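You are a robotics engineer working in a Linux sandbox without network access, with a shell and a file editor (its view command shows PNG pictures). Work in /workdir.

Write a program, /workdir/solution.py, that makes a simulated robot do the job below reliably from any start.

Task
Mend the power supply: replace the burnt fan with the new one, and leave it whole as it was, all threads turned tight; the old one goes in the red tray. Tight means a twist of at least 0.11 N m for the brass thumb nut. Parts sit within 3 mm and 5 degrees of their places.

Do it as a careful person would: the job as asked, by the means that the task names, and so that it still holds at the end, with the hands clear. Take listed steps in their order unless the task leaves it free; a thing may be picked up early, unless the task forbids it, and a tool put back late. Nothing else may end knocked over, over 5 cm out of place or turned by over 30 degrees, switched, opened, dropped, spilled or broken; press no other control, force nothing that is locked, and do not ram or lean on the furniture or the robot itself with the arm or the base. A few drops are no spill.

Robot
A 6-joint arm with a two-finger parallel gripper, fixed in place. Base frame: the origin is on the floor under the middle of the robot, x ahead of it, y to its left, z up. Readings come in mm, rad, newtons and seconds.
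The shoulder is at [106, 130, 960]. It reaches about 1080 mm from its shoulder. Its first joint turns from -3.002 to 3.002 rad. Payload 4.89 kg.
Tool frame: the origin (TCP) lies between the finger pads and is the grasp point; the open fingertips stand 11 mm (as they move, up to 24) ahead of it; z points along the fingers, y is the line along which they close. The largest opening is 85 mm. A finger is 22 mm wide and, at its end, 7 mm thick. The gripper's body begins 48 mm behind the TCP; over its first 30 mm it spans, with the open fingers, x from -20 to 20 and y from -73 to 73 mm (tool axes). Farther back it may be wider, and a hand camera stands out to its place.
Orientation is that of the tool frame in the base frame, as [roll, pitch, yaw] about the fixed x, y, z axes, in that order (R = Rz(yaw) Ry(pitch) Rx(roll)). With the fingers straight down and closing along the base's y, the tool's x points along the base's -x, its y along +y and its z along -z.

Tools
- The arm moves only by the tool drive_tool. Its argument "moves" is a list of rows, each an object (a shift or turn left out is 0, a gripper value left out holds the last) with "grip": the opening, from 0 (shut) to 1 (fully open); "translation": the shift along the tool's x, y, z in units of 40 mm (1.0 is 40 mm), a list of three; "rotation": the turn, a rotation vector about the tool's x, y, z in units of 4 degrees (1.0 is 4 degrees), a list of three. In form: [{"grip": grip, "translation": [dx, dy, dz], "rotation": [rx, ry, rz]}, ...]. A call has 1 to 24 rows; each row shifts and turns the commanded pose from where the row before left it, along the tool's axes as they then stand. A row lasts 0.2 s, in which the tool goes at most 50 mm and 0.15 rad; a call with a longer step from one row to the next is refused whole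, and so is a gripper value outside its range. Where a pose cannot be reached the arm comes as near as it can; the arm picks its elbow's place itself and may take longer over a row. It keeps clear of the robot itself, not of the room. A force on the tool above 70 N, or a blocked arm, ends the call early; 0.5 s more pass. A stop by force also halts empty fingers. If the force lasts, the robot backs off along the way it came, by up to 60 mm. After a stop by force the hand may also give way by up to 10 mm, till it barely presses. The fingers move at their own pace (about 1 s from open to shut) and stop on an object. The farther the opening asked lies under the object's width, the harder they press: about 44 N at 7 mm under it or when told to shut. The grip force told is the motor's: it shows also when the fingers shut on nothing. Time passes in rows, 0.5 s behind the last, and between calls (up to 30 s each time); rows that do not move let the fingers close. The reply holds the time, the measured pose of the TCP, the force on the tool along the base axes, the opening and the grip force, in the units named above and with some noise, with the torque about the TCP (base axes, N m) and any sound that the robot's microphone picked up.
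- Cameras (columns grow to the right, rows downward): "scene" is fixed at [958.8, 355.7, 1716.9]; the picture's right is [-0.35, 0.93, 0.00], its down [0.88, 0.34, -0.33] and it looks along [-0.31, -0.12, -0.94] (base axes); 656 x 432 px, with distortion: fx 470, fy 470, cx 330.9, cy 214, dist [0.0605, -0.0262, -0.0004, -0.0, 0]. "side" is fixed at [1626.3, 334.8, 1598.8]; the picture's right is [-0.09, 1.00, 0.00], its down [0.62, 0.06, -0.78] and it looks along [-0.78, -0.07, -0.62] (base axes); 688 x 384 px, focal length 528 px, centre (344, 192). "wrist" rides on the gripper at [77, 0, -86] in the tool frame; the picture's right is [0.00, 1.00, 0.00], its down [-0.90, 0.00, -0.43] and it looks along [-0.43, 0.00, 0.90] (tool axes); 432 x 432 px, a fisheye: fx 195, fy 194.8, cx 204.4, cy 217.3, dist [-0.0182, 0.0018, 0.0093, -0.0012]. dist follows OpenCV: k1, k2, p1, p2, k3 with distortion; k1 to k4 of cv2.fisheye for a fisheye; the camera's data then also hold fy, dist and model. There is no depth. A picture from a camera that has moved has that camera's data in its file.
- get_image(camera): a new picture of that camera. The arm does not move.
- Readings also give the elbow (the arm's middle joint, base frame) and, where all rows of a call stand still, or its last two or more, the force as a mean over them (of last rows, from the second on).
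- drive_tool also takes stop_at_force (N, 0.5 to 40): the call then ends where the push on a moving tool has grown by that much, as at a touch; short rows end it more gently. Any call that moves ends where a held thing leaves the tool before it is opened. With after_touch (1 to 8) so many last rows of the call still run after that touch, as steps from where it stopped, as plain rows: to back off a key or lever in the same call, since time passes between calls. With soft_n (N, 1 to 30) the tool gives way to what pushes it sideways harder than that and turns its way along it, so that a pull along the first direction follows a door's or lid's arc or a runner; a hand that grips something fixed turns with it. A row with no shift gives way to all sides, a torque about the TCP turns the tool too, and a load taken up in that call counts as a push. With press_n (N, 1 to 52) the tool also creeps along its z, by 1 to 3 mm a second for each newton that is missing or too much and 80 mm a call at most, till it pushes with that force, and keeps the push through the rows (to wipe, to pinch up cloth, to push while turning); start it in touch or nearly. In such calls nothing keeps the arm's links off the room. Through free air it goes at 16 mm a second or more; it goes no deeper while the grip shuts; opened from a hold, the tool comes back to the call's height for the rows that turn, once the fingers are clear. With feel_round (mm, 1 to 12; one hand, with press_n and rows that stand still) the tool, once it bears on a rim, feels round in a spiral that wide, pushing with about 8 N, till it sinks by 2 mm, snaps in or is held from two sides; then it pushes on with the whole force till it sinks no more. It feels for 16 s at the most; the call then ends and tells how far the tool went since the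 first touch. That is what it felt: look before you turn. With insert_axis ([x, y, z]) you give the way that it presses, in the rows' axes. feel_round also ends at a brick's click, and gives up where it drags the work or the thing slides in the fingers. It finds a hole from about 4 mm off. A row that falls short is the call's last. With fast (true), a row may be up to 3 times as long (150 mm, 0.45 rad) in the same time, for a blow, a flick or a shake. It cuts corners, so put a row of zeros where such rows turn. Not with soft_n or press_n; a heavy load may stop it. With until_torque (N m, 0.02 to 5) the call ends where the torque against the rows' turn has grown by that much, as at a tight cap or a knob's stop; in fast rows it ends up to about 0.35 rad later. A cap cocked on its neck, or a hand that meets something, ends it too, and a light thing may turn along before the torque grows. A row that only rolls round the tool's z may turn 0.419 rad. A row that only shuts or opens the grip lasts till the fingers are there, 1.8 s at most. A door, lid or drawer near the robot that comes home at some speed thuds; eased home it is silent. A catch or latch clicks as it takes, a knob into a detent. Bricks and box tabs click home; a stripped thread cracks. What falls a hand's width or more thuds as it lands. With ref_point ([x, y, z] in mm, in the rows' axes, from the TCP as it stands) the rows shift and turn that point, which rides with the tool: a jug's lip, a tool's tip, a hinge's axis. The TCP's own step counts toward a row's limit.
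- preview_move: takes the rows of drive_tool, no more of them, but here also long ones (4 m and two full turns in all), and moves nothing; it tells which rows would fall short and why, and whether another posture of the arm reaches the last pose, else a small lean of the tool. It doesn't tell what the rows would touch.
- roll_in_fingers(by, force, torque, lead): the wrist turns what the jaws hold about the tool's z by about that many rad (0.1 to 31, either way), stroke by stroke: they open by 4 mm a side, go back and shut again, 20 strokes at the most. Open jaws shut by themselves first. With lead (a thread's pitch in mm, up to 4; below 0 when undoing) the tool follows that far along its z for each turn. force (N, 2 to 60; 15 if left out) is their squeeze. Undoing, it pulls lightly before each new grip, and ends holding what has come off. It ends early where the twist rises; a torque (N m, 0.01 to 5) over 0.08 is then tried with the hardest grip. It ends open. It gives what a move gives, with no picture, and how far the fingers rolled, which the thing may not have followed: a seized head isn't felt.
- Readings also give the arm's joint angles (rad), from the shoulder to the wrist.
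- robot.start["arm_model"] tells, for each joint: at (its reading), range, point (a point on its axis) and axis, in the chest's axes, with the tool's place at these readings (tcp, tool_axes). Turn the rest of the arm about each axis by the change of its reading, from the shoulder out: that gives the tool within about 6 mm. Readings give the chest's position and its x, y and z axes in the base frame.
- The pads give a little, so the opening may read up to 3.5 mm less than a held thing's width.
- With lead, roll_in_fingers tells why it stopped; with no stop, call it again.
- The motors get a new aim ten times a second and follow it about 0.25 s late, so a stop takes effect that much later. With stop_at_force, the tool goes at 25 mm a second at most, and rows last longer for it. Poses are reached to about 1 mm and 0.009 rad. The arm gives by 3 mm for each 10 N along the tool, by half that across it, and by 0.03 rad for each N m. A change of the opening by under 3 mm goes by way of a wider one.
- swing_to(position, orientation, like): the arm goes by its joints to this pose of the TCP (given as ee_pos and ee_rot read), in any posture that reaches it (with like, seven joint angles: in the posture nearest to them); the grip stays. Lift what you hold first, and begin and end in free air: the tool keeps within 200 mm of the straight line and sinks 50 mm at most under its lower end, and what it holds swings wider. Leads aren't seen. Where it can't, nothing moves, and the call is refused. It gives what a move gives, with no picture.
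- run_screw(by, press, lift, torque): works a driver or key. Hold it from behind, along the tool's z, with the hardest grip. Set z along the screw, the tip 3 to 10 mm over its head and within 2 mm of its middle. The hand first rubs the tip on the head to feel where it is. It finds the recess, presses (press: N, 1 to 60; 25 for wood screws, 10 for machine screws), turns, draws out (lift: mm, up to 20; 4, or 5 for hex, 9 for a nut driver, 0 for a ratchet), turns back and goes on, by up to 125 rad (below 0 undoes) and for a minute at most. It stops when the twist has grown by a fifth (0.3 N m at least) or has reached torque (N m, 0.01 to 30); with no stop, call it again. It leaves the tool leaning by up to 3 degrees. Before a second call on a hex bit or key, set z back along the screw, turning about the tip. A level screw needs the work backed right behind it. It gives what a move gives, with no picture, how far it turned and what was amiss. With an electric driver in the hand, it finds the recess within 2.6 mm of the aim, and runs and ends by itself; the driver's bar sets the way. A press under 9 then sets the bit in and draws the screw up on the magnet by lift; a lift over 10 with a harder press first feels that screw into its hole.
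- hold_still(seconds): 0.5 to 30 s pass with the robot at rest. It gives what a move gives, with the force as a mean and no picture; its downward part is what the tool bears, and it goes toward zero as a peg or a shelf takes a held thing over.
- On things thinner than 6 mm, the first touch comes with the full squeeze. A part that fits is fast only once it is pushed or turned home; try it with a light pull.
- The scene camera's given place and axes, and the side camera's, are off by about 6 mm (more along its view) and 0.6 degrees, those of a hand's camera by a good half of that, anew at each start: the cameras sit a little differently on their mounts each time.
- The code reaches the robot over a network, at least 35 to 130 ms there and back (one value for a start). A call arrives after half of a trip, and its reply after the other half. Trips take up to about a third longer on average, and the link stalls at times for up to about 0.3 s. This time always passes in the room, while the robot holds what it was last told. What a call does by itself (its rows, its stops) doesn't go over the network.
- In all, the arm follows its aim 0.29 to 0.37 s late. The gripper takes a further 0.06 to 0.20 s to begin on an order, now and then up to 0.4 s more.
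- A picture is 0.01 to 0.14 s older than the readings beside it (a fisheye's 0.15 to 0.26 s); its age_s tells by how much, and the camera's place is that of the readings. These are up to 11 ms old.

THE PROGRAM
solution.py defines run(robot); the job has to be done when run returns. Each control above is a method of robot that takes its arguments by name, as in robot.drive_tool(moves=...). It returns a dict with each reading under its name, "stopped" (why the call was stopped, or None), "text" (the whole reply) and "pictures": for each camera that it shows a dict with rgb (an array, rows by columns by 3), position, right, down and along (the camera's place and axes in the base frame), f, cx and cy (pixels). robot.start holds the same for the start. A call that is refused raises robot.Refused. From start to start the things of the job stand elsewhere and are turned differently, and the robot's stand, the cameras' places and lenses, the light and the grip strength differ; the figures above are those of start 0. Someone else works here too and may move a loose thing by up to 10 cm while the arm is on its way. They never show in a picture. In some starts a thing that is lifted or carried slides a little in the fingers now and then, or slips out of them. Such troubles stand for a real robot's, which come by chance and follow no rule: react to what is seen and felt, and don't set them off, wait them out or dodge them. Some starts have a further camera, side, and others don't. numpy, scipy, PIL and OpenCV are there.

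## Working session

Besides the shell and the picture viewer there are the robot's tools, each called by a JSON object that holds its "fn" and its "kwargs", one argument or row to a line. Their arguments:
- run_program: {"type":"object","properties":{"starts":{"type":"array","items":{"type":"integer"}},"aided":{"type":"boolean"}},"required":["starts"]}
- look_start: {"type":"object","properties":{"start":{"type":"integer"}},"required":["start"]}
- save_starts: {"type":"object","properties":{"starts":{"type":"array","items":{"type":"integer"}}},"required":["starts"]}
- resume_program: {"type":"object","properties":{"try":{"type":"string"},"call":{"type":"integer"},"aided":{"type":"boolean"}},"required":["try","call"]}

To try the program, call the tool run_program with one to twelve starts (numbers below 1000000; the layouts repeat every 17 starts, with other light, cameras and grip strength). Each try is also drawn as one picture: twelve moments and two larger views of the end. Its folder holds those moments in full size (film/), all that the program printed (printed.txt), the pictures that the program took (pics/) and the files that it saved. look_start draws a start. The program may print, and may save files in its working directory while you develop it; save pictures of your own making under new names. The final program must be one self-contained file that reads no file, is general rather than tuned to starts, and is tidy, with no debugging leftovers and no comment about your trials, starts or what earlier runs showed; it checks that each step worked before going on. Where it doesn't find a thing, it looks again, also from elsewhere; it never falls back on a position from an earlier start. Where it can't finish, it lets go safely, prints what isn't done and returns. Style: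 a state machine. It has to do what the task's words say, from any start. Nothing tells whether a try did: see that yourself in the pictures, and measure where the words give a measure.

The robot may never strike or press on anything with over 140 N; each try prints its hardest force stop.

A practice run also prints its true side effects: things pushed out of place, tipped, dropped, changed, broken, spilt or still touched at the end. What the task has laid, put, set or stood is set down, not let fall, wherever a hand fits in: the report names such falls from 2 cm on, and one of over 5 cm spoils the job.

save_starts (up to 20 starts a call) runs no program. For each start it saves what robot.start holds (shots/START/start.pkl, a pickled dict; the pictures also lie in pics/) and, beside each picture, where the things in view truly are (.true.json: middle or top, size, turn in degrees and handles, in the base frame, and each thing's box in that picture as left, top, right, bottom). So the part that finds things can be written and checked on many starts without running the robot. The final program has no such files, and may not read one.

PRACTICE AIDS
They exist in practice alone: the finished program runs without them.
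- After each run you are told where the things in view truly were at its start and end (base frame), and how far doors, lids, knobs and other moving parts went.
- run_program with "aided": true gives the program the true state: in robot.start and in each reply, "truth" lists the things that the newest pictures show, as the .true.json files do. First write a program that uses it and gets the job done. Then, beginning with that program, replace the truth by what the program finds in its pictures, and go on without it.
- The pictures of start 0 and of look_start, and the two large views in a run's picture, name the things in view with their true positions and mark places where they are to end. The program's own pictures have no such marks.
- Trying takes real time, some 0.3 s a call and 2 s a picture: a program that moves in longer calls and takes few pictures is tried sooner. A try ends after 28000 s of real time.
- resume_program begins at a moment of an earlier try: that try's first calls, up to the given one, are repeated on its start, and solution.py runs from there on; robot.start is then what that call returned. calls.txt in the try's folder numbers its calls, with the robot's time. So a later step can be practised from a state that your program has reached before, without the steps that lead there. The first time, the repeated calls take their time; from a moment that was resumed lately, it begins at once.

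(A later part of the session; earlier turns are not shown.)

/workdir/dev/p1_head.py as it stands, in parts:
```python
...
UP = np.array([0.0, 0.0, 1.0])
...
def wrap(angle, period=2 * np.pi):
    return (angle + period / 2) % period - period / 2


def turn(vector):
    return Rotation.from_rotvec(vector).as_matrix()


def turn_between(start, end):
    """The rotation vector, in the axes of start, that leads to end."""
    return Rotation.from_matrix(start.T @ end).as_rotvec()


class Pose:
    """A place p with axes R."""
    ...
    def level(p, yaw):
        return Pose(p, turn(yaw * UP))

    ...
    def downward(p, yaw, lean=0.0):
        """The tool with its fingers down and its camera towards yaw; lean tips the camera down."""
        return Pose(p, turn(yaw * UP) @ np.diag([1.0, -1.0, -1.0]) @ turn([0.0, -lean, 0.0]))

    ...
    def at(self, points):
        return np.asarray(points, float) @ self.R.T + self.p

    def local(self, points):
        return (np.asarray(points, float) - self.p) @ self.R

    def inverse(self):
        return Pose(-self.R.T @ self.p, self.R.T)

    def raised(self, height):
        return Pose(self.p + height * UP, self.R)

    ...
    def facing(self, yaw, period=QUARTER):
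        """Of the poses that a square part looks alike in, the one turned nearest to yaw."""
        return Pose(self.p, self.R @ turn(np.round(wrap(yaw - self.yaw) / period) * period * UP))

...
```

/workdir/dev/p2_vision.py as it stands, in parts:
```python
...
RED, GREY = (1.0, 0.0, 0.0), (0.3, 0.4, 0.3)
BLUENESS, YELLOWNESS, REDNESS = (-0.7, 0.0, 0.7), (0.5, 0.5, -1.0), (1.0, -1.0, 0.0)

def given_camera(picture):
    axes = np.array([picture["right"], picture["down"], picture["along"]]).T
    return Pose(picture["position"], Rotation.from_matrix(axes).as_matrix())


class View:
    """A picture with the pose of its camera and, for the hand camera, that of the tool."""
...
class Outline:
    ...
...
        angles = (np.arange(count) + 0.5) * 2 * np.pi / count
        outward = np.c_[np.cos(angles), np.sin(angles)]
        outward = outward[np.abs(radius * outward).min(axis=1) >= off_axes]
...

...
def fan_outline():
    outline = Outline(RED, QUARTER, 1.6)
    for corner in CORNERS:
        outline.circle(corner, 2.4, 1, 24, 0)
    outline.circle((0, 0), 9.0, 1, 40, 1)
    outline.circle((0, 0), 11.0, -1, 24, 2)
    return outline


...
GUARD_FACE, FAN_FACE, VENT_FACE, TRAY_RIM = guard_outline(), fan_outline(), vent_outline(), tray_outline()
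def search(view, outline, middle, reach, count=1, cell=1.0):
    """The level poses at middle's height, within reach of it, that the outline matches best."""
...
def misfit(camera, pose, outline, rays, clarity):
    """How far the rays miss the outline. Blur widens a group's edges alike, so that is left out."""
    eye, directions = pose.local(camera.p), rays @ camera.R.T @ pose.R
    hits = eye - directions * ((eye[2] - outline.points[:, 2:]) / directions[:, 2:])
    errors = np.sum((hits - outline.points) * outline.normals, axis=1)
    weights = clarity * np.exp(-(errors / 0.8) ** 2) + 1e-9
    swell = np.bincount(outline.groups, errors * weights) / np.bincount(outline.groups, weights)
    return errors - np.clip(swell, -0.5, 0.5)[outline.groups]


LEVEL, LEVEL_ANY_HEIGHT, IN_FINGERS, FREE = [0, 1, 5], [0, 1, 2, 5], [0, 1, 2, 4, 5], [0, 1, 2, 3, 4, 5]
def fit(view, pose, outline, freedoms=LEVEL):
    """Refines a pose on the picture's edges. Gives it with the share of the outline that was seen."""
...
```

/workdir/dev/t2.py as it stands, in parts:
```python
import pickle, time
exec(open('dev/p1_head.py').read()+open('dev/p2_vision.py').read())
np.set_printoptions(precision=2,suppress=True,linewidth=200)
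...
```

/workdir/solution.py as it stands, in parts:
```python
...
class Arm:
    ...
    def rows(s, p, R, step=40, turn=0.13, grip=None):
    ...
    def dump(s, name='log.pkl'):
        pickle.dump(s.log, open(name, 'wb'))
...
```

```bash
cd /workdir; python3 - <<'E'
s=open('dev/p2_vision.py').read()
s=s.replace("outline.circle((0, 0), 9.0, 1, 40, 1)","outline.circle((0, 0), 8.8, 1, 40, 1, z=-1.4)").replace("outline.circle((0, 0), 11.0, -1, 24, 2)","outline.circle((0, 0), 10.9, -1, 24, 2, z=-1.4)")
s=s.replace("BLUENESS, YELLOWNESS, REDNESS = (-0.7, 0.0, 0.7)","BLUENESS, YELLOWNESS, REDNESS = (-0.4, 0.0, 1.0)")
s=s.replace("/ np.bincount(outline.groups, weights)","/ (np.bincount(outline.groups, weights) + 1e-9)")
open('dev/p2_vision.py','w').write(s)
E
cat > dev/p3_arm.py <<'E'

# ---------------------------------------------------------------- the arm

WRIST_HEIGHT = 242.0    # from the TCP back to the wrist's axes


class Setback(Exception):
    """A step did not work; it may be tried again after a new look."""


class Slipped(Setback):
    """What was held has left the fingers."""


def finger_reach(opening):
    """How far the fingertips stand ahead of the TCP at this opening."""
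    return np.interp(opening, (0, 24, 38, 50, 60, 72, 85), (24.1, 23.9, 22.7, 20.8, 18.9, 15.6, 11.0))


class Arm:
    """The robot's controls in terms of poses in the base frame."""

    def __init__(self, robot):
        self.robot, self.reading = robot, robot.start
        self.model = robot.start["arm_model"]
        self.chest = Pose(robot.start["chest position"], np.array(robot.start["chest axes"]).T)
        self.mount = self.tool.inverse() @ given_camera(robot.start["pictures"]["wrist"])

    @property
    def tool(self):
        return Pose(self.reading["ee_pos"], Rotation.from_euler("xyz", self.reading["ee_rot"]).as_matrix())

    @property
    def width(self):
        return self.reading["width"]

    @property
    def roll(self):
        return self.reading["joint angles"][-1]

    def call(self, control, **arguments):
        """Runs a control and gives why it stopped early, or an empty string."""
        try:
            self.reading = getattr(self.robot, control)(**arguments)
        except self.robot.Refused as refusal:
            raise Setback(f"{control} was refused: {refusal}") from refusal
        stopped = self.reading["stopped"] or ""
        if "left the tool" in stopped:
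            raise Slipped("the part slipped out of the fingers")
        if "passed its limit" in stopped or "blocked" in stopped:
            raise Setback("the arm met something")
        return stopped

    def drive(self, rows, **options):
        for first in range(0, len(rows), 24):
            stopped = self.call("drive_tool", moves=rows[first:first + 24], **options)
            if stopped:
                return stopped
        return ""

    @staticmethod
    def row(shift=np.zeros(3), rotation=np.zeros(3)):
        return {"translation": (np.asarray(shift) / 40).tolist(), "rotation": (np.degrees(rotation) / 4).tolist()}

    def forward(self, angles):
        pose = Pose(self.model["tcp"], np.array(self.model["tool_axes"]).T)
        for angle, zero, point, axis in reversed(list(zip(angles, *(self.model[k] for k in ("at", "point", "axis"))))):
            R = turn((angle - zero) * np.array(axis))
            pose = Pose(R @ (pose.p - point) + point, R @ pose.R)
        return self.chest @ pose

    def reaches(self, target):
        """Whether the arm gets there with its elbow still a little bent and its wrist within range."""
        angles = np.array(self.model["at"])
        swing = wrap(self.bearing(target.p) - self.bearing(self.forward(angles).p))
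        angles[0] += swing
        angles[-1] = wrap(angles[-1] + swing - target.yaw + self.forward(self.model["at"]).yaw)
        low, high = (np.array(self.model["range"]) + (0.12, -0.12)).T
        low[3] += 0.12
        moving = high > low

        def errors(values):
            angles[moving] = values
            pose = self.forward(angles)
            return np.r_[pose.p - target.p, 300 * turn_between(pose.R, target.R)]

        start = np.clip(angles, low + 0.01, high - 0.01)[moving]
        return least_squares(errors, start, bounds=(low[moving], high[moving]), max_nfev=40).cost < 0.5

    def bearing(self, point):
        """The direction from the arm's first axis to a point."""
        x, y, _ = point - self.chest.at(self.model["point"][0])
        return np.arctan2(y, x)

    def move(self, target, stride=35.0, **options):
        """Goes straight to target, stride mm a row, rolling the way that the wrist's range allows."""
        start = self.tool
        roll = self.roll + wrap(self.bearing(target.p) - self.bearing(start.p))
        swing = roll - wrap(roll - target.yaw + start.yaw)
        lean = turn_between(start.R, turn(-swing * UP) @ target.R)
        count = int(np.ceil(max(np.linalg.norm(target.p - start.p) / stride,
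                                np.hypot(swing, np.linalg.norm(lean)) / 0.13, 1)))
        path = [Pose(start.p + share * (target.p - start.p), turn(share * swing * UP) @ start.R @ turn(share * lean))
                for share in np.linspace(0, 1, count + 1)]
        return self.drive([self.row(a.local(b.p), turn_between(a.R, b.R)) for a, b in zip(path, path[1:])], **options)

    def shift(self, step, stride, **options):
        """Shifts the commanded pose by a step in base axes, so that its small offsets are kept."""
        count = max(1, int(np.ceil(np.linalg.norm(step) / stride)))
        return self.drive([self.row(step @ self.tool.R / count)] * count, **options)

    def lower(self, depth, stride=1.0, force=3.0):
        """Sinks by depth at the most, and tells whether something was touched on the way."""
        return bool(self.shift(-depth * UP, stride, stop_at_force=force))

    def settle(self, target, point, within=0.3):
        """Brings a point of the tool frame exactly under or over its place at target.

        The big joints move in coarse steps, so the last millimetre is made by leaning the wrist.
        """
        for attempt in range(14):
            tool = self.tool
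            miss, twist = target.at(point) - tool.at(point), turn_between(tool.R, target.R)
            aside = np.linalg.norm(miss[:2])
            if aside > 1.3 or abs(miss[2]) > 1.2 or np.linalg.norm(twist[:2]) > 0.016:
                self.drive([self.row(0.8 * (target.p - tool.p) @ tool.R, 0.8 * twist)])
            elif aside > within + 0.02 * attempt or abs(twist[2]) > 0.005:
                x, y, _ = 0.8 * miss @ tool.R
                lever = WRIST_HEIGHT + point[2]
                rotation = np.array([-y / lever, x / lever, 0.7 * twist[2]])
                self.drive([self.row(np.cross(rotation, WRIST_HEIGHT * UP), rotation)])
            else:
                return

    def spin(self, roll, lead=0.0, stride=0.41, **options):
        """Rolls the wrist to that reading, following a thread of pitch lead."""
        angle = roll - self.roll
        count = max(1, int(np.ceil(abs(angle) / stride)))
        return self.drive([self.row(lead * angle / (2 * np.pi) * UP / count, angle / count * UP)] * count, **options)

    def grip(self, opening):
        self.drive([{"grip": opening / 85}])

    def look(self):
        self.drive([self.row()])
        tool = self.tool
        return View(self.robot.get_image(camera="wrist")["pictures"]["wrist"], tool @ self.mount, tool)

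    def overview(self):
        picture = self.robot.get_image(camera="scene")["pictures"]["scene"]
        return View(picture, given_camera(picture))

E
cat > dev/dbg.py <<'E'

import pickle
np.set_printoptions(precision=2, suppress=True, linewidth=200)
_LOG = open('log.txt', 'w'); _SHOTS = []
def log(*a): print(*a, file=_LOG, flush=True)
_call = Arm.call
def _logged(self, control, **arguments):
    try: return _call(self, control, **arguments)
    finally:
        r = self.reading
        log('  .', r['time'], control[:5], len(arguments.get('moves', [])), {k: v for k, v in arguments.items() if k != 'moves'}, r['ee_pos'], r['ee_rot'], 'F', r['ft_force'], 'Tz', r['wrist_torque'][2], 'w', r['width'], r['grasp_force'], 'j7', r['joint angles'][-1], (r['stopped'] or '')[:200], ' | '.join(l for l in r['text'].split('\n') if not l.startswith(('time', 'ee_', 'ft_', 'wrist_t', 'width', 'grasp_f', 'joint', 'elbow', 'chest', 'stopped', 'mean force'))))
Arm.call = _logged
def _look(self):
    self.drive([self.row()])
    tool = self.tool
    rep = self.robot.get_image(camera='wrist')
    self.truth = rep.get('truth', [])
    view = View(rep['pictures']['wrist'], tool @ self.mount, tool)
    _SHOTS.append((self.reading['time'], rep['pictures']['wrist'], (tool.p, tool.R), (self.mount.p, self.mount.R), self.truth, self.width))
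    log('  # shot', len(_SHOTS) - 1, [(t['name'][:9], t['centre'], t['yaw'], t['tilt']) for t in self.truth if 'centre' in t and any(n in t['name'] for n in ('fan', 'thumb', 'power sup'))])
    pickle.dump(_SHOTS[-1], open('shots.pkl', 'ab'))
    return view
Arm.look = _look
E
python3 -c "
import pickle; p,R=pickle.load(open('v/mount0.pkl','rb')); print('MOUNT0 = Pose(%s, np.array(%s))'%(p.tolist(),R.tolist()))" > dev/mount0.py
cat > dev/e7.py <<'E'
def see(arm, outline, guess, free=LEVEL):
    v = arm.look()
    (a, p), = search(v, outline, guess.p, 12)
    p, q = fit(v, p.facing(guess.yaw), outline, free)
    log('see', p.p, round(np.degrees(p.yaw), 2), round(float(a), 2), round(q, 2))
    return p
def run(robot):
    robot.start.setdefault('arm_model', ARM_MODEL); robot.start['pictures'] = {'wrist': robot.get_image(camera='wrist')['pictures']['wrist']}
    arm = Arm(robot); arm.mount = MOUNT0
    seat = Pose.level([778.3, 462.9, 798], np.radians(-21.4))
    arm.move(Pose.downward(seat.p + 62 * UP, seat.yaw + np.pi))
    seat = see(arm, VENT_FACE, seat)
    def pick(top, outline, depth, opening=64):
        arm.move(Pose.downward([*arm.tool.p[:2], 885], arm.tool.yaw)); arm.move(Pose.downward([*top.p[:2], 885], top.yaw + np.pi)); arm.grip(opening)
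        arm.move(Pose.downward(top.p + 40 * UP, top.yaw + np.pi))
        top = see(arm, outline, top)
        t = Pose.downward(top.p + (20.8 - depth) * UP, top.yaw + np.pi)
        arm.move(t, 10); arm.settle(t, np.zeros(3), 0.5); arm.grip(0)
        guess = arm.tool.inverse() @ top
        arm.shift(15 * UP, 5); arm.move(Pose.downward([*top.p[:2], 885], top.yaw + np.pi), 20)
        arm.move(Pose.downward([*seat.p[:2], 885], seat.yaw + np.pi), 20); arm.move(Pose.downward([*seat.p[:2], 868], seat.yaw + np.pi), 20)
        v = arm.look()
        p = v.tool @ guess
        p = search(v, outline, p.p, 6)[0][1].facing(p.yaw)
        p, q = fit(v, p, outline, IN_FINGERS)
        hold = v.tool.inverse() @ p
        log('hold', guess.p, hold.p, np.degrees(turn_between(guess.R, hold.R)), q)
        return hold
    def trial(hold, thick, off, yaw, feel=False):
        goal = seat @ Pose.level([off[0], off[1], 35 + 1.5 + thick], np.radians(yaw))
        t = goal @ hold.inverse(); low = hold.at([0, 0, -thick])
        arm.move(t, 5); arm.settle(t, low)
        rel = lambda: seat.local(arm.tool.at(low))
        before = rel()
        touched = arm.lower(7, 0.5, 4)
        log('TRIAL', off, yaw, 'before', before, 'touched', touched, 'after', rel(), np.round(arm.reading['ft_force'], 1))
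        if feel and touched:
            arm.drive([arm.row()] * 24, press_n=8, feel_round=3)
            log('FELT', rel(), arm.reading['stopped'])
    def back():
        arm.shift((870 - arm.tool.p[2]) * UP, 2); arm.look()
    hold = pick(Pose.level([584, 534, 770], np.radians(-41)), FAN_FACE, 15)
    for off, yaw in [((0, 0), 0), ((0.7, 0), 0), ((0, -0.7), 0), ((-1.2, 0), 0), ((0, 1.2), 0), ((0, 0), 2), ((1.8, 0), 0)]:
        trial(hold, 20, off, yaw); back()
    trial(hold, 20, (0, 2.5), 0, True); back()
    trial(hold, 20, (0, 0), 0, True)
    log('SEATED', arm.lower(34, 1.5, 6), seat.local(arm.tool.at(hold.at([0, 0, -20]))))
    arm.grip(62); arm.shift(35 * UP, 10)
    fan = see(arm, FAN_FACE, seat.raised(20))
    log('FAN', seat.local(fan.p))
    seat = fan.raised(-20)
    hold = pick(Pose.level([724, 378, 758], np.radians(-21)), GUARD_FACE, 6.5)
    for off, yaw in [((0, 0), 0), ((0.7, 0), 0), ((0, 1.2), 0), ((-1.8, 0), 0)]:
        trial(hold, 8, off, yaw); back()
    trial(hold, 8, (0, 0), 0, True)
    log('SEATED', arm.lower(14, 1, 6), seat.local(arm.tool.at(hold.at([0, 0, -8]))))
    arm.grip(62); arm.shift(30 * UP, 10)
    see(arm, GUARD_FACE, seat.raised(28))
E
python3 -c "
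import pickle; print('ARM_MODEL =',pickle.load(open('shots/0/start.pkl','rb'))['arm_model'])" >> dev/mount0.py
cat dev/p1_head.py dev/p2_vision.py dev/p3_arm.py dev/dbg.py dev/mount0.py dev/e7.py > solution.py; python3 -m py_compile solution.py
```

```text
(no output)
```

{"fn": "resume_program", "kwargs": {
  "try": "006_start0",
  "call": 179,
  "aided": true
}}

```text
start 0: the program crashed; ended at 736 s after 168 calls; force stops 1, the hardest at 73 N; side effects: psu is still touched; picture: runs/009_start0/film.png
truly, at the start (base frame, mm): power supply module middle [739.0, 479.0, 791.0], turned -21.0 degrees; new fan middle [584.0, 534.0, 760.0], turned -41.0 degrees; blue fan guard middle [779.0, 464.0, 822.0], turned -21.0 degrees; brass thumb nut middle [753.0, 453.0, 832.0], turned -21.0 degrees; brass thumb nut middle [804.0, 476.0, 832.0], turned -21.0 degrees; burnt fan middle [779.0, 464.0, 808.0], turned -21.0 degrees; red tray top [881.0, 386.0, 754.0], turned -50.0 degrees
truly, at the end (base frame, mm): power supply module middle [741.0, 482.0, 791.0], turned -20.0 degrees; new fan middle [781.0, 468.0, 808.0], turned -20.0 degrees; blue fan guard middle [724.0, 378.0, 754.0], turned -21.0 degrees; brass thumb nut middle [714.0, 461.0, 804.0], turned 159.0 degrees; brass thumb nut middle [735.0, 518.0, 804.0], turned -164.0 degrees; burnt fan middle [879.0, 384.0, 764.0], turned -50.0 degrees; red tray top [881.0, 386.0, 754.0], turned -50.0 degrees; red tray middle [881.0, 386.0, 761.0], turned -50.0 degrees; iron cord middle [892.0, 650.0, 755.0]; solder reel middle [823.0, 713.0, 761.0], turned 45.0 degrees; soldering station plug middle [1068.0, 524.0, 792.0], turned -45.0 degrees; soldering station cord middle [1039.0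, 599.0, 765.0]; soldering iron middle [793.0, 787.0, 789.0], turned 45.0 degrees; iron stand middle [802.0, 795.0, 779.0], turned -45.0 degrees; brass wool tip cleaner middle [896.0, 787.0, 763.0], turned -45.0 degrees
truly, parts that move: station power switch turns from -12 (shut) to 12 (open) degrees: -12 at the start, -12 to -12 on the way, -12 at the end; temperature dial turns from -125 (shut) to 125 (open) degrees: -125 at the start, -125 to -125 on the way, -125 at the end
Traceback (most recent call last):
  File "solution.py", line 516, in run
    hold = pick(Pose.level([724, 378, 758], np.radians(-21)), GUARD_FACE, 6.5)
  File "solution.py", line 482, in pick
    arm.move(t, 10); arm.settle(t, np.zeros(3), 0.5); arm.grip(0)
                     ~~~~~~~~~~^^^^^^^^^^^^^^^^^^^^^
  File "solution.py", line 413, in settle
    self.drive([self.row(0.8 * (target.p - tool.p) @ tool.R, 0.8 * twist)])
    ~~~~~~~~~~^^^^^^^^^^^^^^^^^^^^^^^^^^^^^^^^^^^^^^^^^^^^^^^^^^^^^^^^^^^^^
  File "solution.py", line 343, in drive
    stopped = self.call("drive_tool", moves=rows[first:first + 24], **options)
  File "solution.py", line 447, in _logged
    try: return _call(self, control, **arguments)
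                ~~~~~^^^^^^^^^^^^^^^^^^^^^^^^^^^^
  File "solution.py", line 338, in call
    raise Setback("the arm met something")
<run_path>.Setback: the arm met something
```

```bash
cd /workdir; D=$(ls -d runs/*_start0 | tail -1); echo $D; grep -v '^  \.' $D/log.txt | cut -c1-200 | sed "s/('blue fan.*//; s/('brass.*//" 
```

```text
runs/009_start0
  # shot 0 [('power sup', [739.0, 478.0, 791.0], -21.0, 0), ('new fan', [584.0, 534.0, 760.0], -41.0, 0), 
see [778.25 463.04 798.  ] -21.44 0.9 0.73
  # shot 1 [('power sup', [739.0, 478.0, 791.0], -21.0, 0), ('new fan', [584.0, 534.0, 760.0], -41.0, 0), 
see [584.06 534.12 770.  ] -41.12 0.89 0.93
  # shot 2 [('power sup', [739.0, 478.0, 791.0], -21.0, 0), ('new fan', [779.0, 464.0, 853.0], -22.0, 0), 
hold [0.25 0.2  6.4 ] [-0.03 -0.03  6.78] [ 0.06 -0.41  0.02] 0.99375
TRIAL (0, 0) 0 before [-0.05 -0.24 36.72] touched False after [-0.24 -0.8  29.92] [-0.6 -0.3  0.4]
  # shot 3 [('power sup', [739.0, 478.0, 791.0], -21.0, 0), ('new fan', [778.0, 463.0, 853.0], -21.0, 0), 
TRIAL (0.7, 0) 0 before [ 0.98  0.36 37.22] touched False after [ 1.06  0.72 29.12] [ 0.4  0.9 -0.7]
  # shot 4 [('power sup', [739.0, 478.0, 791.0], -21.0, 0), ('new fan', [779.0, 462.0, 855.0], -21.0, 1), 
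TRIAL (0, -0.7) 0 before [ 0.05 -0.54 36.92] touched False after [ 0.99 -0.3  29.62] [-1.2  1.   0. ]
  # shot 5 [('power sup', [739.0, 478.0, 791.0], -21.0, 0), ('new fan', [779.0, 462.0, 853.0], -21.0, 1), 
TRIAL (-1.2, 0) 0 before [-0.83  0.28 37.62] touched False after [-0.28 -0.96 31.42] [ 0.1  2.5 -0.8]
  # shot 6 [('power sup', [739.0, 478.0, 791.0], -21.0, 0), ('new fan', [778.0, 463.0, 853.0], -21.0, 0), 
TRIAL (0, 1.2) 0 before [ 0.05  0.87 35.92] touched False after [-0.36  0.28 29.32] [ 0.2  0.4 -0.5]
  # shot 7 [('power sup', [739.0, 478.0, 791.0], -21.0, 0), ('new fan', [779.0, 464.0, 853.0], -21.0, 0), 
TRIAL (0, 0) 2 before [-0.35 -0.45 36.92] touched False after [ 0.01 -0.11 29.22] [ 1.7  0.5 -0.9]
  # shot 8 [('power sup', [739.0, 478.0, 791.0], -21.0, 0), ('new fan', [778.0, 463.0, 853.0], -19.0, 0), 
TRIAL (1.8, 0) 0 before [ 1.72 -0.03 36.92] touched True after [ 1.25 -0.75 34.42] [-0.2 -0.1  1.6]
  # shot 9 [('power sup', [739.0, 478.0, 791.0], -21.0, 0), ('new fan', [781.0, 461.0, 854.0], -21.0, 1), 
TRIAL (0, 2.5) 0 before [ 0.37  2.48 36.72] touched True after [ 1.2   1.73 34.82] [-0.4  0.2  1.1]
FELT [ 0.57  0.65 -0.38] stopped in row 24: it sank and bears again, or is held from two sides; the commanded pose is now the measured one
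  # shot 10 [('power sup', [739.0, 478.0, 791.0], -21.0, 0), ('new fan', [779.0, 464.0, 854.0], -21.0, 0), 
TRIAL (0, 0) 0 before [-0.56  0.23 36.52] touched False after [-0.56  0.1  28.72] [ 2.4 -0.9  0.1]
SEATED True [0.02 0.57 0.02]
  # shot 11 [('power sup', [739.0, 478.0, 791.0], -21.0, 0), ('new fan', [778.0, 464.0, 808.0], -21.0, 0), 
see [778.05 463.92 818.  ] 11.2 0.64 0.59
FAN [-0.5   0.74 20.  ]
  # shot 12 [('power sup', [739.0, 478.0, 791.0], -21.0, 0), ('new fan', [778.0, 464.0, 808.0], -21.0, 0), 
see [723.8  378.63 758.  ] -21.56 0.89 0.85
```

```bash
cd /workdir; cat dev/p1_head.py
```

```text
"""Replace the burnt fan of the power supply with the new one.

Lengths are in mm and angles in rad. The supply's frame has its origin in the middle of the fan
seat, on the lid, with x pointing away from the label and z up.
"""
import cv2
import numpy as np
from scipy.optimize import least_squares
from scipy.spatial.transform import Rotation

UP = np.array([0.0, 0.0, 1.0])
QUARTER = np.pi / 2


# ---------------------------------------------------------------- geometry

def wrap(angle, period=2 * np.pi):
    return (angle + period / 2) % period - period / 2


def turn(vector):
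    return Rotation.from_rotvec(vector).as_matrix()


def turn_between(start, end):
    """The rotation vector, in the axes of start, that leads to end."""
    return Rotation.from_matrix(start.T @ end).as_rotvec()


class Pose:
    """A place p with axes R."""

    def __init__(self, p, R):
        self.p, self.R = np.array(p, float), R

    @staticmethod
    def level(p, yaw):
        return Pose(p, turn(yaw * UP))

    @staticmethod
    def downward(p, yaw, lean=0.0):
        """The tool with its fingers down and its camera towards yaw; lean tips the camera down."""
        return Pose(p, turn(yaw * UP) @ np.diag([1.0, -1.0, -1.0]) @ turn([0.0, -lean, 0.0]))

    @property
    def yaw(self):
        return np.arctan2(self.R[1, 0], self.R[0, 0])

    @property
    def tilt(self):
        return np.arccos(min(1.0, abs(self.R[2, 2])))

    def at(self, points):
        return np.asarray(points, float) @ self.R.T + self.p

    def local(self, points):
        return (np.asarray(points, float) - self.p) @ self.R

    def inverse(self):
        return Pose(-self.R.T @ self.p, self.R.T)

    def raised(self, height):
        return Pose(self.p + height * UP, self.R)

    def nudged(self, step):
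        """Shifted by step[:3] and turned by step[3:], both in its own axes."""
        return Pose(self.at(step[:3]), self.R @ turn(step[3:]))

    def facing(self, yaw, period=QUARTER):
        """Of the poses that a square part looks alike in, the one turned nearest to yaw."""
        return Pose(self.p, self.R @ turn(np.round(wrap(yaw - self.yaw) / period) * period * UP))

    def __matmul__(self, other):
        return Pose(self.at(other.p), self.R @ other.R)
```

```bash
cd /workdir; cat dev/p2_vision.py
```

```text
# ---------------------------------------------------------------- pictures

RED, GREY = (1.0, 0.0, 0.0), (0.3, 0.4, 0.3)
BLUENESS, YELLOWNESS, REDNESS = (-0.4, 0.0, 1.0), (0.5, 0.5, -1.0), (1.0, -1.0, 0.0)


def given_camera(picture):
    axes = np.array([picture["right"], picture["down"], picture["along"]]).T
    return Pose(picture["position"], Rotation.from_matrix(axes).as_matrix())


class View:
    """A picture with the pose of its camera and, for the hand camera, that of the tool."""

    def __init__(self, picture, camera, tool=None):
        self.data, self.camera, self.tool = picture, camera, tool
        self.rgb = picture["rgb"].astype(np.float32)

    def pixels(self, points):
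        x, y, z = np.moveaxis(self.camera.local(points), -1, 0)
        k = self.data.get("dist", np.zeros(5))
        if self.data.get("model") == "fisheye":
            radius = np.hypot(x, y) + 1e-9
            angle = np.arctan2(radius, z)
            gain = angle * np.polyval([k[3], k[2], k[1], k[0], 1.0], angle ** 2) / radius
            x, y, seen = x * gain, y * gain, angle < 1.05
        else:
            x, y, ahead = x / np.maximum(z, 1.0), y / np.maximum(z, 1.0), z > 1.0
            r2 = x * x + y * y
            gain = np.polyval([k[4], k[1], k[0], 1.0], r2)
            x, y = (x * gain + 2 * k[2] * x * y + k[3] * (r2 + 2 * x * x),
                    y * gain + 2 * k[3] * x * y + k[2] * (r2 + 2 * y * y))
            seen = ahead & (r2 < 1.5)
        f = self.data["f"]
        column, row = f * x + self.data["cx"], self.data.get("fy", f) * y + self.data["cy"]
        return np.where(seen, column, -9).astype(np.float32), np.where(seen, row, -9).astype(np.float32)

    def colours(self, points):
        """The colours at a two-dimensional array of points; black outside the picture."""
        return cv2.remap(self.rgb, *self.pixels(points), cv2.INTER_CUBIC)

    def plan(self, middle, reach, cell):
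        """A top view of the level plane through middle: its colours and the points they lie at."""
        steps = np.arange(-round(reach / cell), round(reach / cell) + 1) * cell
        x, y = np.meshgrid(steps, steps)
        points = np.dstack([x, y, np.zeros_like(x)]) + middle
        return self.colours(points), points


class Outline:
    """The edges of a flat face: points, normals towards the brighter side, and their groups."""

    def __init__(self, channel, period, reach):
        self.channel, self.period, self.reach = np.float32(channel), period, reach
        self.points, self.normals, self.groups = np.zeros((0, 3)), np.zeros((0, 3)), np.zeros(0, int)

    def add(self, points, normals, group, z=0.0):
        self.points = np.vstack([self.points, np.c_[points, np.full(len(points), z)]])
        self.normals = np.vstack([self.normals, np.c_[normals, np.zeros(len(points))]])
        self.groups = np.r_[self.groups, np.full(len(points), group)]

    def circle(self, middle, radius, sign, count, group, z=0.0, off_axes=0.0):
        angles = (np.arange(count) + 0.5) * 2 * np.pi / count
        outward = np.c_[np.cos(angles), np.sin(angles)]
        outward = outward[np.abs(radius * outward).min(axis=1) >= off_axes]
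        self.add(middle + radius * outward, sign * outward, group, z)

    def box(self, half_x, half_y, sign, count, group):
        along = np.linspace(-0.8, 0.8, count)[:, None]
        for normal in np.array([(1, 0), (0, 1), (-1, 0), (0, -1)]):
            points = (normal + along * normal[::-1]) * (half_x, half_y)
            self.add(points, np.tile(sign * normal, (count, 1)), group)


CORNERS = np.array([(20.0, 20.0), (-20.0, 20.0), (-20.0, -20.0), (20.0, -20.0)])


def guard_outline():
    outline = Outline(BLUENESS, QUARTER, 1.6)
    for corner in CORNERS:
        outline.circle(corner, 2.4, 1, 16, 0)
    for group, (radius, sign) in enumerate([(7.8, -1), (10.7, 1), (13.4, -1), (16.2, 1), (18.8, -1), (22.1, 1)], 1):
        outline.circle((0, 0), radius, sign, 4 * round(0.6 * radius), group, off_axes=2.5)
    for axis in np.array([(1, 0), (0, 1), (-1, 0), (0, -1)]):
        for side in (axis[::-1], -axis[::-1]):
            outline.add(np.outer([9.2, 14.8, 20.0, 20.8], axis) + 1.5 * side, np.tile(-side, (4, 1)), 7)
    outline.box(25, 25, -1, 14, 8)
    return outline


def fan_outline():
    outline = Outline(RED, QUARTER, 1.6)
    for corner in CORNERS:
        outline.circle(corner, 2.4, 1, 24, 0)
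    outline.circle((0, 0), 8.8, 1, 40, 1, z=-1.4)
    outline.circle((0, 0), 10.9, -1, 24, 2, z=-1.4)
    return outline


def vent_outline():
    outline = Outline(GREY, QUARTER, 1.1)
    for i in range(-4, 5):
        for j in range(-4, 5):
            if i * i + j * j <= 17:
                outline.circle((4.81 * i, 4.81 * j), 1.4, 1, 8, 0)
    return outline


def tray_outline():
    outline = Outline(REDNESS, np.pi, 4.0)
    outline.box(50, 55, -1, 30, 0)
    return outline


GUARD_FACE, FAN_FACE, VENT_FACE, TRAY_RIM = guard_outline(), fan_outline(), vent_outline(), tray_outline()


def search(view, outline, middle, reach, count=1, cell=1.0):
    """The level poses at middle's height, within reach of it, that the outline matches best."""
    size = int(np.ceil(np.linalg.norm(outline.points, axis=1).max() / cell)) + 1
    colours, points = view.plan(middle, reach + size * cell, cell)
    image = cv2.GaussianBlur(colours @ outline.channel, (0, 0), 0.6)
    slopes = np.dstack([cv2.Sobel(image, cv2.CV_32F, *order) / 8 for order in ((1, 0), (0, 1))])
    slopes /= np.linalg.norm(slopes, axis=2, keepdims=True) + 2.0
    yaws = np.linspace(0, outline.period, round(outline.period / 0.06), endpoint=False)
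    scores = []
    for yaw in yaws:
        R = turn(yaw * UP)
        cells = np.round(outline.points @ R.T / cell).astype(int) + size
        template = np.zeros((2 * size + 1, 2 * size + 1, 2), np.float32)
        np.add.at(template, (cells[:, 1], cells[:, 0]), (outline.normals @ R.T)[:, :2])
        scores.append(cv2.matchTemplate(slopes, template, cv2.TM_CCORR) / len(cells))
    best, best_yaw = np.max(scores, axis=0), yaws[np.argmax(scores, axis=0)]
    found = []
    for _ in range(count):
        row, column = np.unravel_index(best.argmax(), best.shape)
        found.append((best[row, column], Pose.level(points[row + size, column + size], best_yaw[row, column])))
        cv2.circle(best, (int(column), int(row)), size // 2, -1.0, -1)
    return found


def trace(view, pose, outline, reach):
    """Rays (camera axes) to the edges found beside the outline's points, and how clear they are."""
    offsets = np.linspace(-reach, reach, 25)
    lines = outline.points[:, None] + offsets[:, None] * outline.normals[:, None]
    half = 0.2 * outline.reach * outline.normals[:, None]
    rise = (view.colours(pose.at(lines + half)) - view.colours(pose.at(lines - half))) @ outline.channel
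    peak = rise.argmax(axis=1)
    inside = (peak > 0) & (peak < len(offsets) - 1)
    peak = np.clip(peak, 1, len(offsets) - 2)
    before, top, after = (rise[np.arange(len(peak)), peak + k] for k in (-1, 0, 1))
    shift = np.clip(0.5 * (after - before) / np.maximum(2 * top - before - after, 1e-3), -1, 1)
    offset = offsets[peak] + shift * (offsets[1] - offsets[0])
    rays = view.camera.local(pose.at(outline.points + offset[:, None] * outline.normals))
    return rays, inside * np.clip((top - 1.5) / 4.0, 0, 1)


def misfit(camera, pose, outline, rays, clarity):
    """How far the rays miss the outline. Blur widens a group's edges alike, so that is left out."""
    eye, directions = pose.local(camera.p), rays @ camera.R.T @ pose.R
    hits = eye - directions * ((eye[2] - outline.points[:, 2:]) / directions[:, 2:])
    errors = np.sum((hits - outline.points) * outline.normals, axis=1)
    weights = clarity * np.exp(-(errors / 0.8) ** 2) + 1e-9
    swell = np.bincount(outline.groups, errors * weights) / (np.bincount(outline.groups, weights) + 1e-9)
    return errors - np.clip(swell, -0.5, 0.5)[outline.groups]


LEVEL, LEVEL_ANY_HEIGHT, IN_FINGERS, FREE = [0, 1, 5], [0, 1, 2, 5], [0, 1, 2, 4, 5], [0, 1, 2, 3, 4, 5]


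def fit(view, pose, outline, freedoms=LEVEL):
    """Refines a pose on the picture's edges. Gives it with the share of the outline that was seen."""
    spread = np.eye(6)[freedoms] * (1, 1, 1, 0.03, 0.03, 0.03)
    for reach in (1.3, 1.0, 0.7, 0.6):
        rays, clarity = trace(view, pose, outline, reach * outline.reach)

        def errors(step):
            missed = misfit(view.camera, pose.nudged(step @ spread), outline, rays, clarity)
            return np.r_[clarity * missed, 0.05 * step]

        solved = least_squares(errors, np.zeros(len(spread)), loss="cauchy", f_scale=0.2 * reach * outline.reach)
        pose = pose.nudged(solved.x @ spread)
    close = np.abs(misfit(view.camera, pose, outline, rays, clarity)) < 0.25 * outline.reach
    return pose, float(np.mean(close & (clarity > 0.3)))


def calibrate(views, poses, outline, mount):
    """The hand camera's pose on the tool, from several views of one level face that stands still.

    Gives it with the face's pose and the typical miss.
    """
    traces = [trace(view, pose, outline, 0.6 * outline.reach) for view, pose in zip(views, poses)]
    weights = [clarity for _, clarity in traces]

    def unpack(unknowns):
        return (mount.nudged(unknowns[:6] * (1, 1, 1, 0.002, 0.002, 0.002)),
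                Pose.level(poses[0].p + unknowns[6:9], poses[0].yaw + 0.03 * unknowns[9]))

    def misses(unknowns):
        camera, face = unpack(unknowns)
        return [misfit(view.tool @ camera, face, outline, *traced) for view, traced in zip(views, traces)]

    def errors(unknowns):
        return np.concatenate([w * m for w, m in zip(weights, misses(unknowns))] + [0.3 * unknowns[:6]])

    unknowns = np.zeros(10)
    for _ in range(4):
        unknowns = least_squares(errors, unknowns).x
        weights = [clarity / np.hypot(1, m / 0.3) for (_, clarity), m in zip(traces, misses(unknowns))]
    return (*unpack(unknowns), float(np.median(np.abs(np.concatenate(misses(unknowns))))))
```

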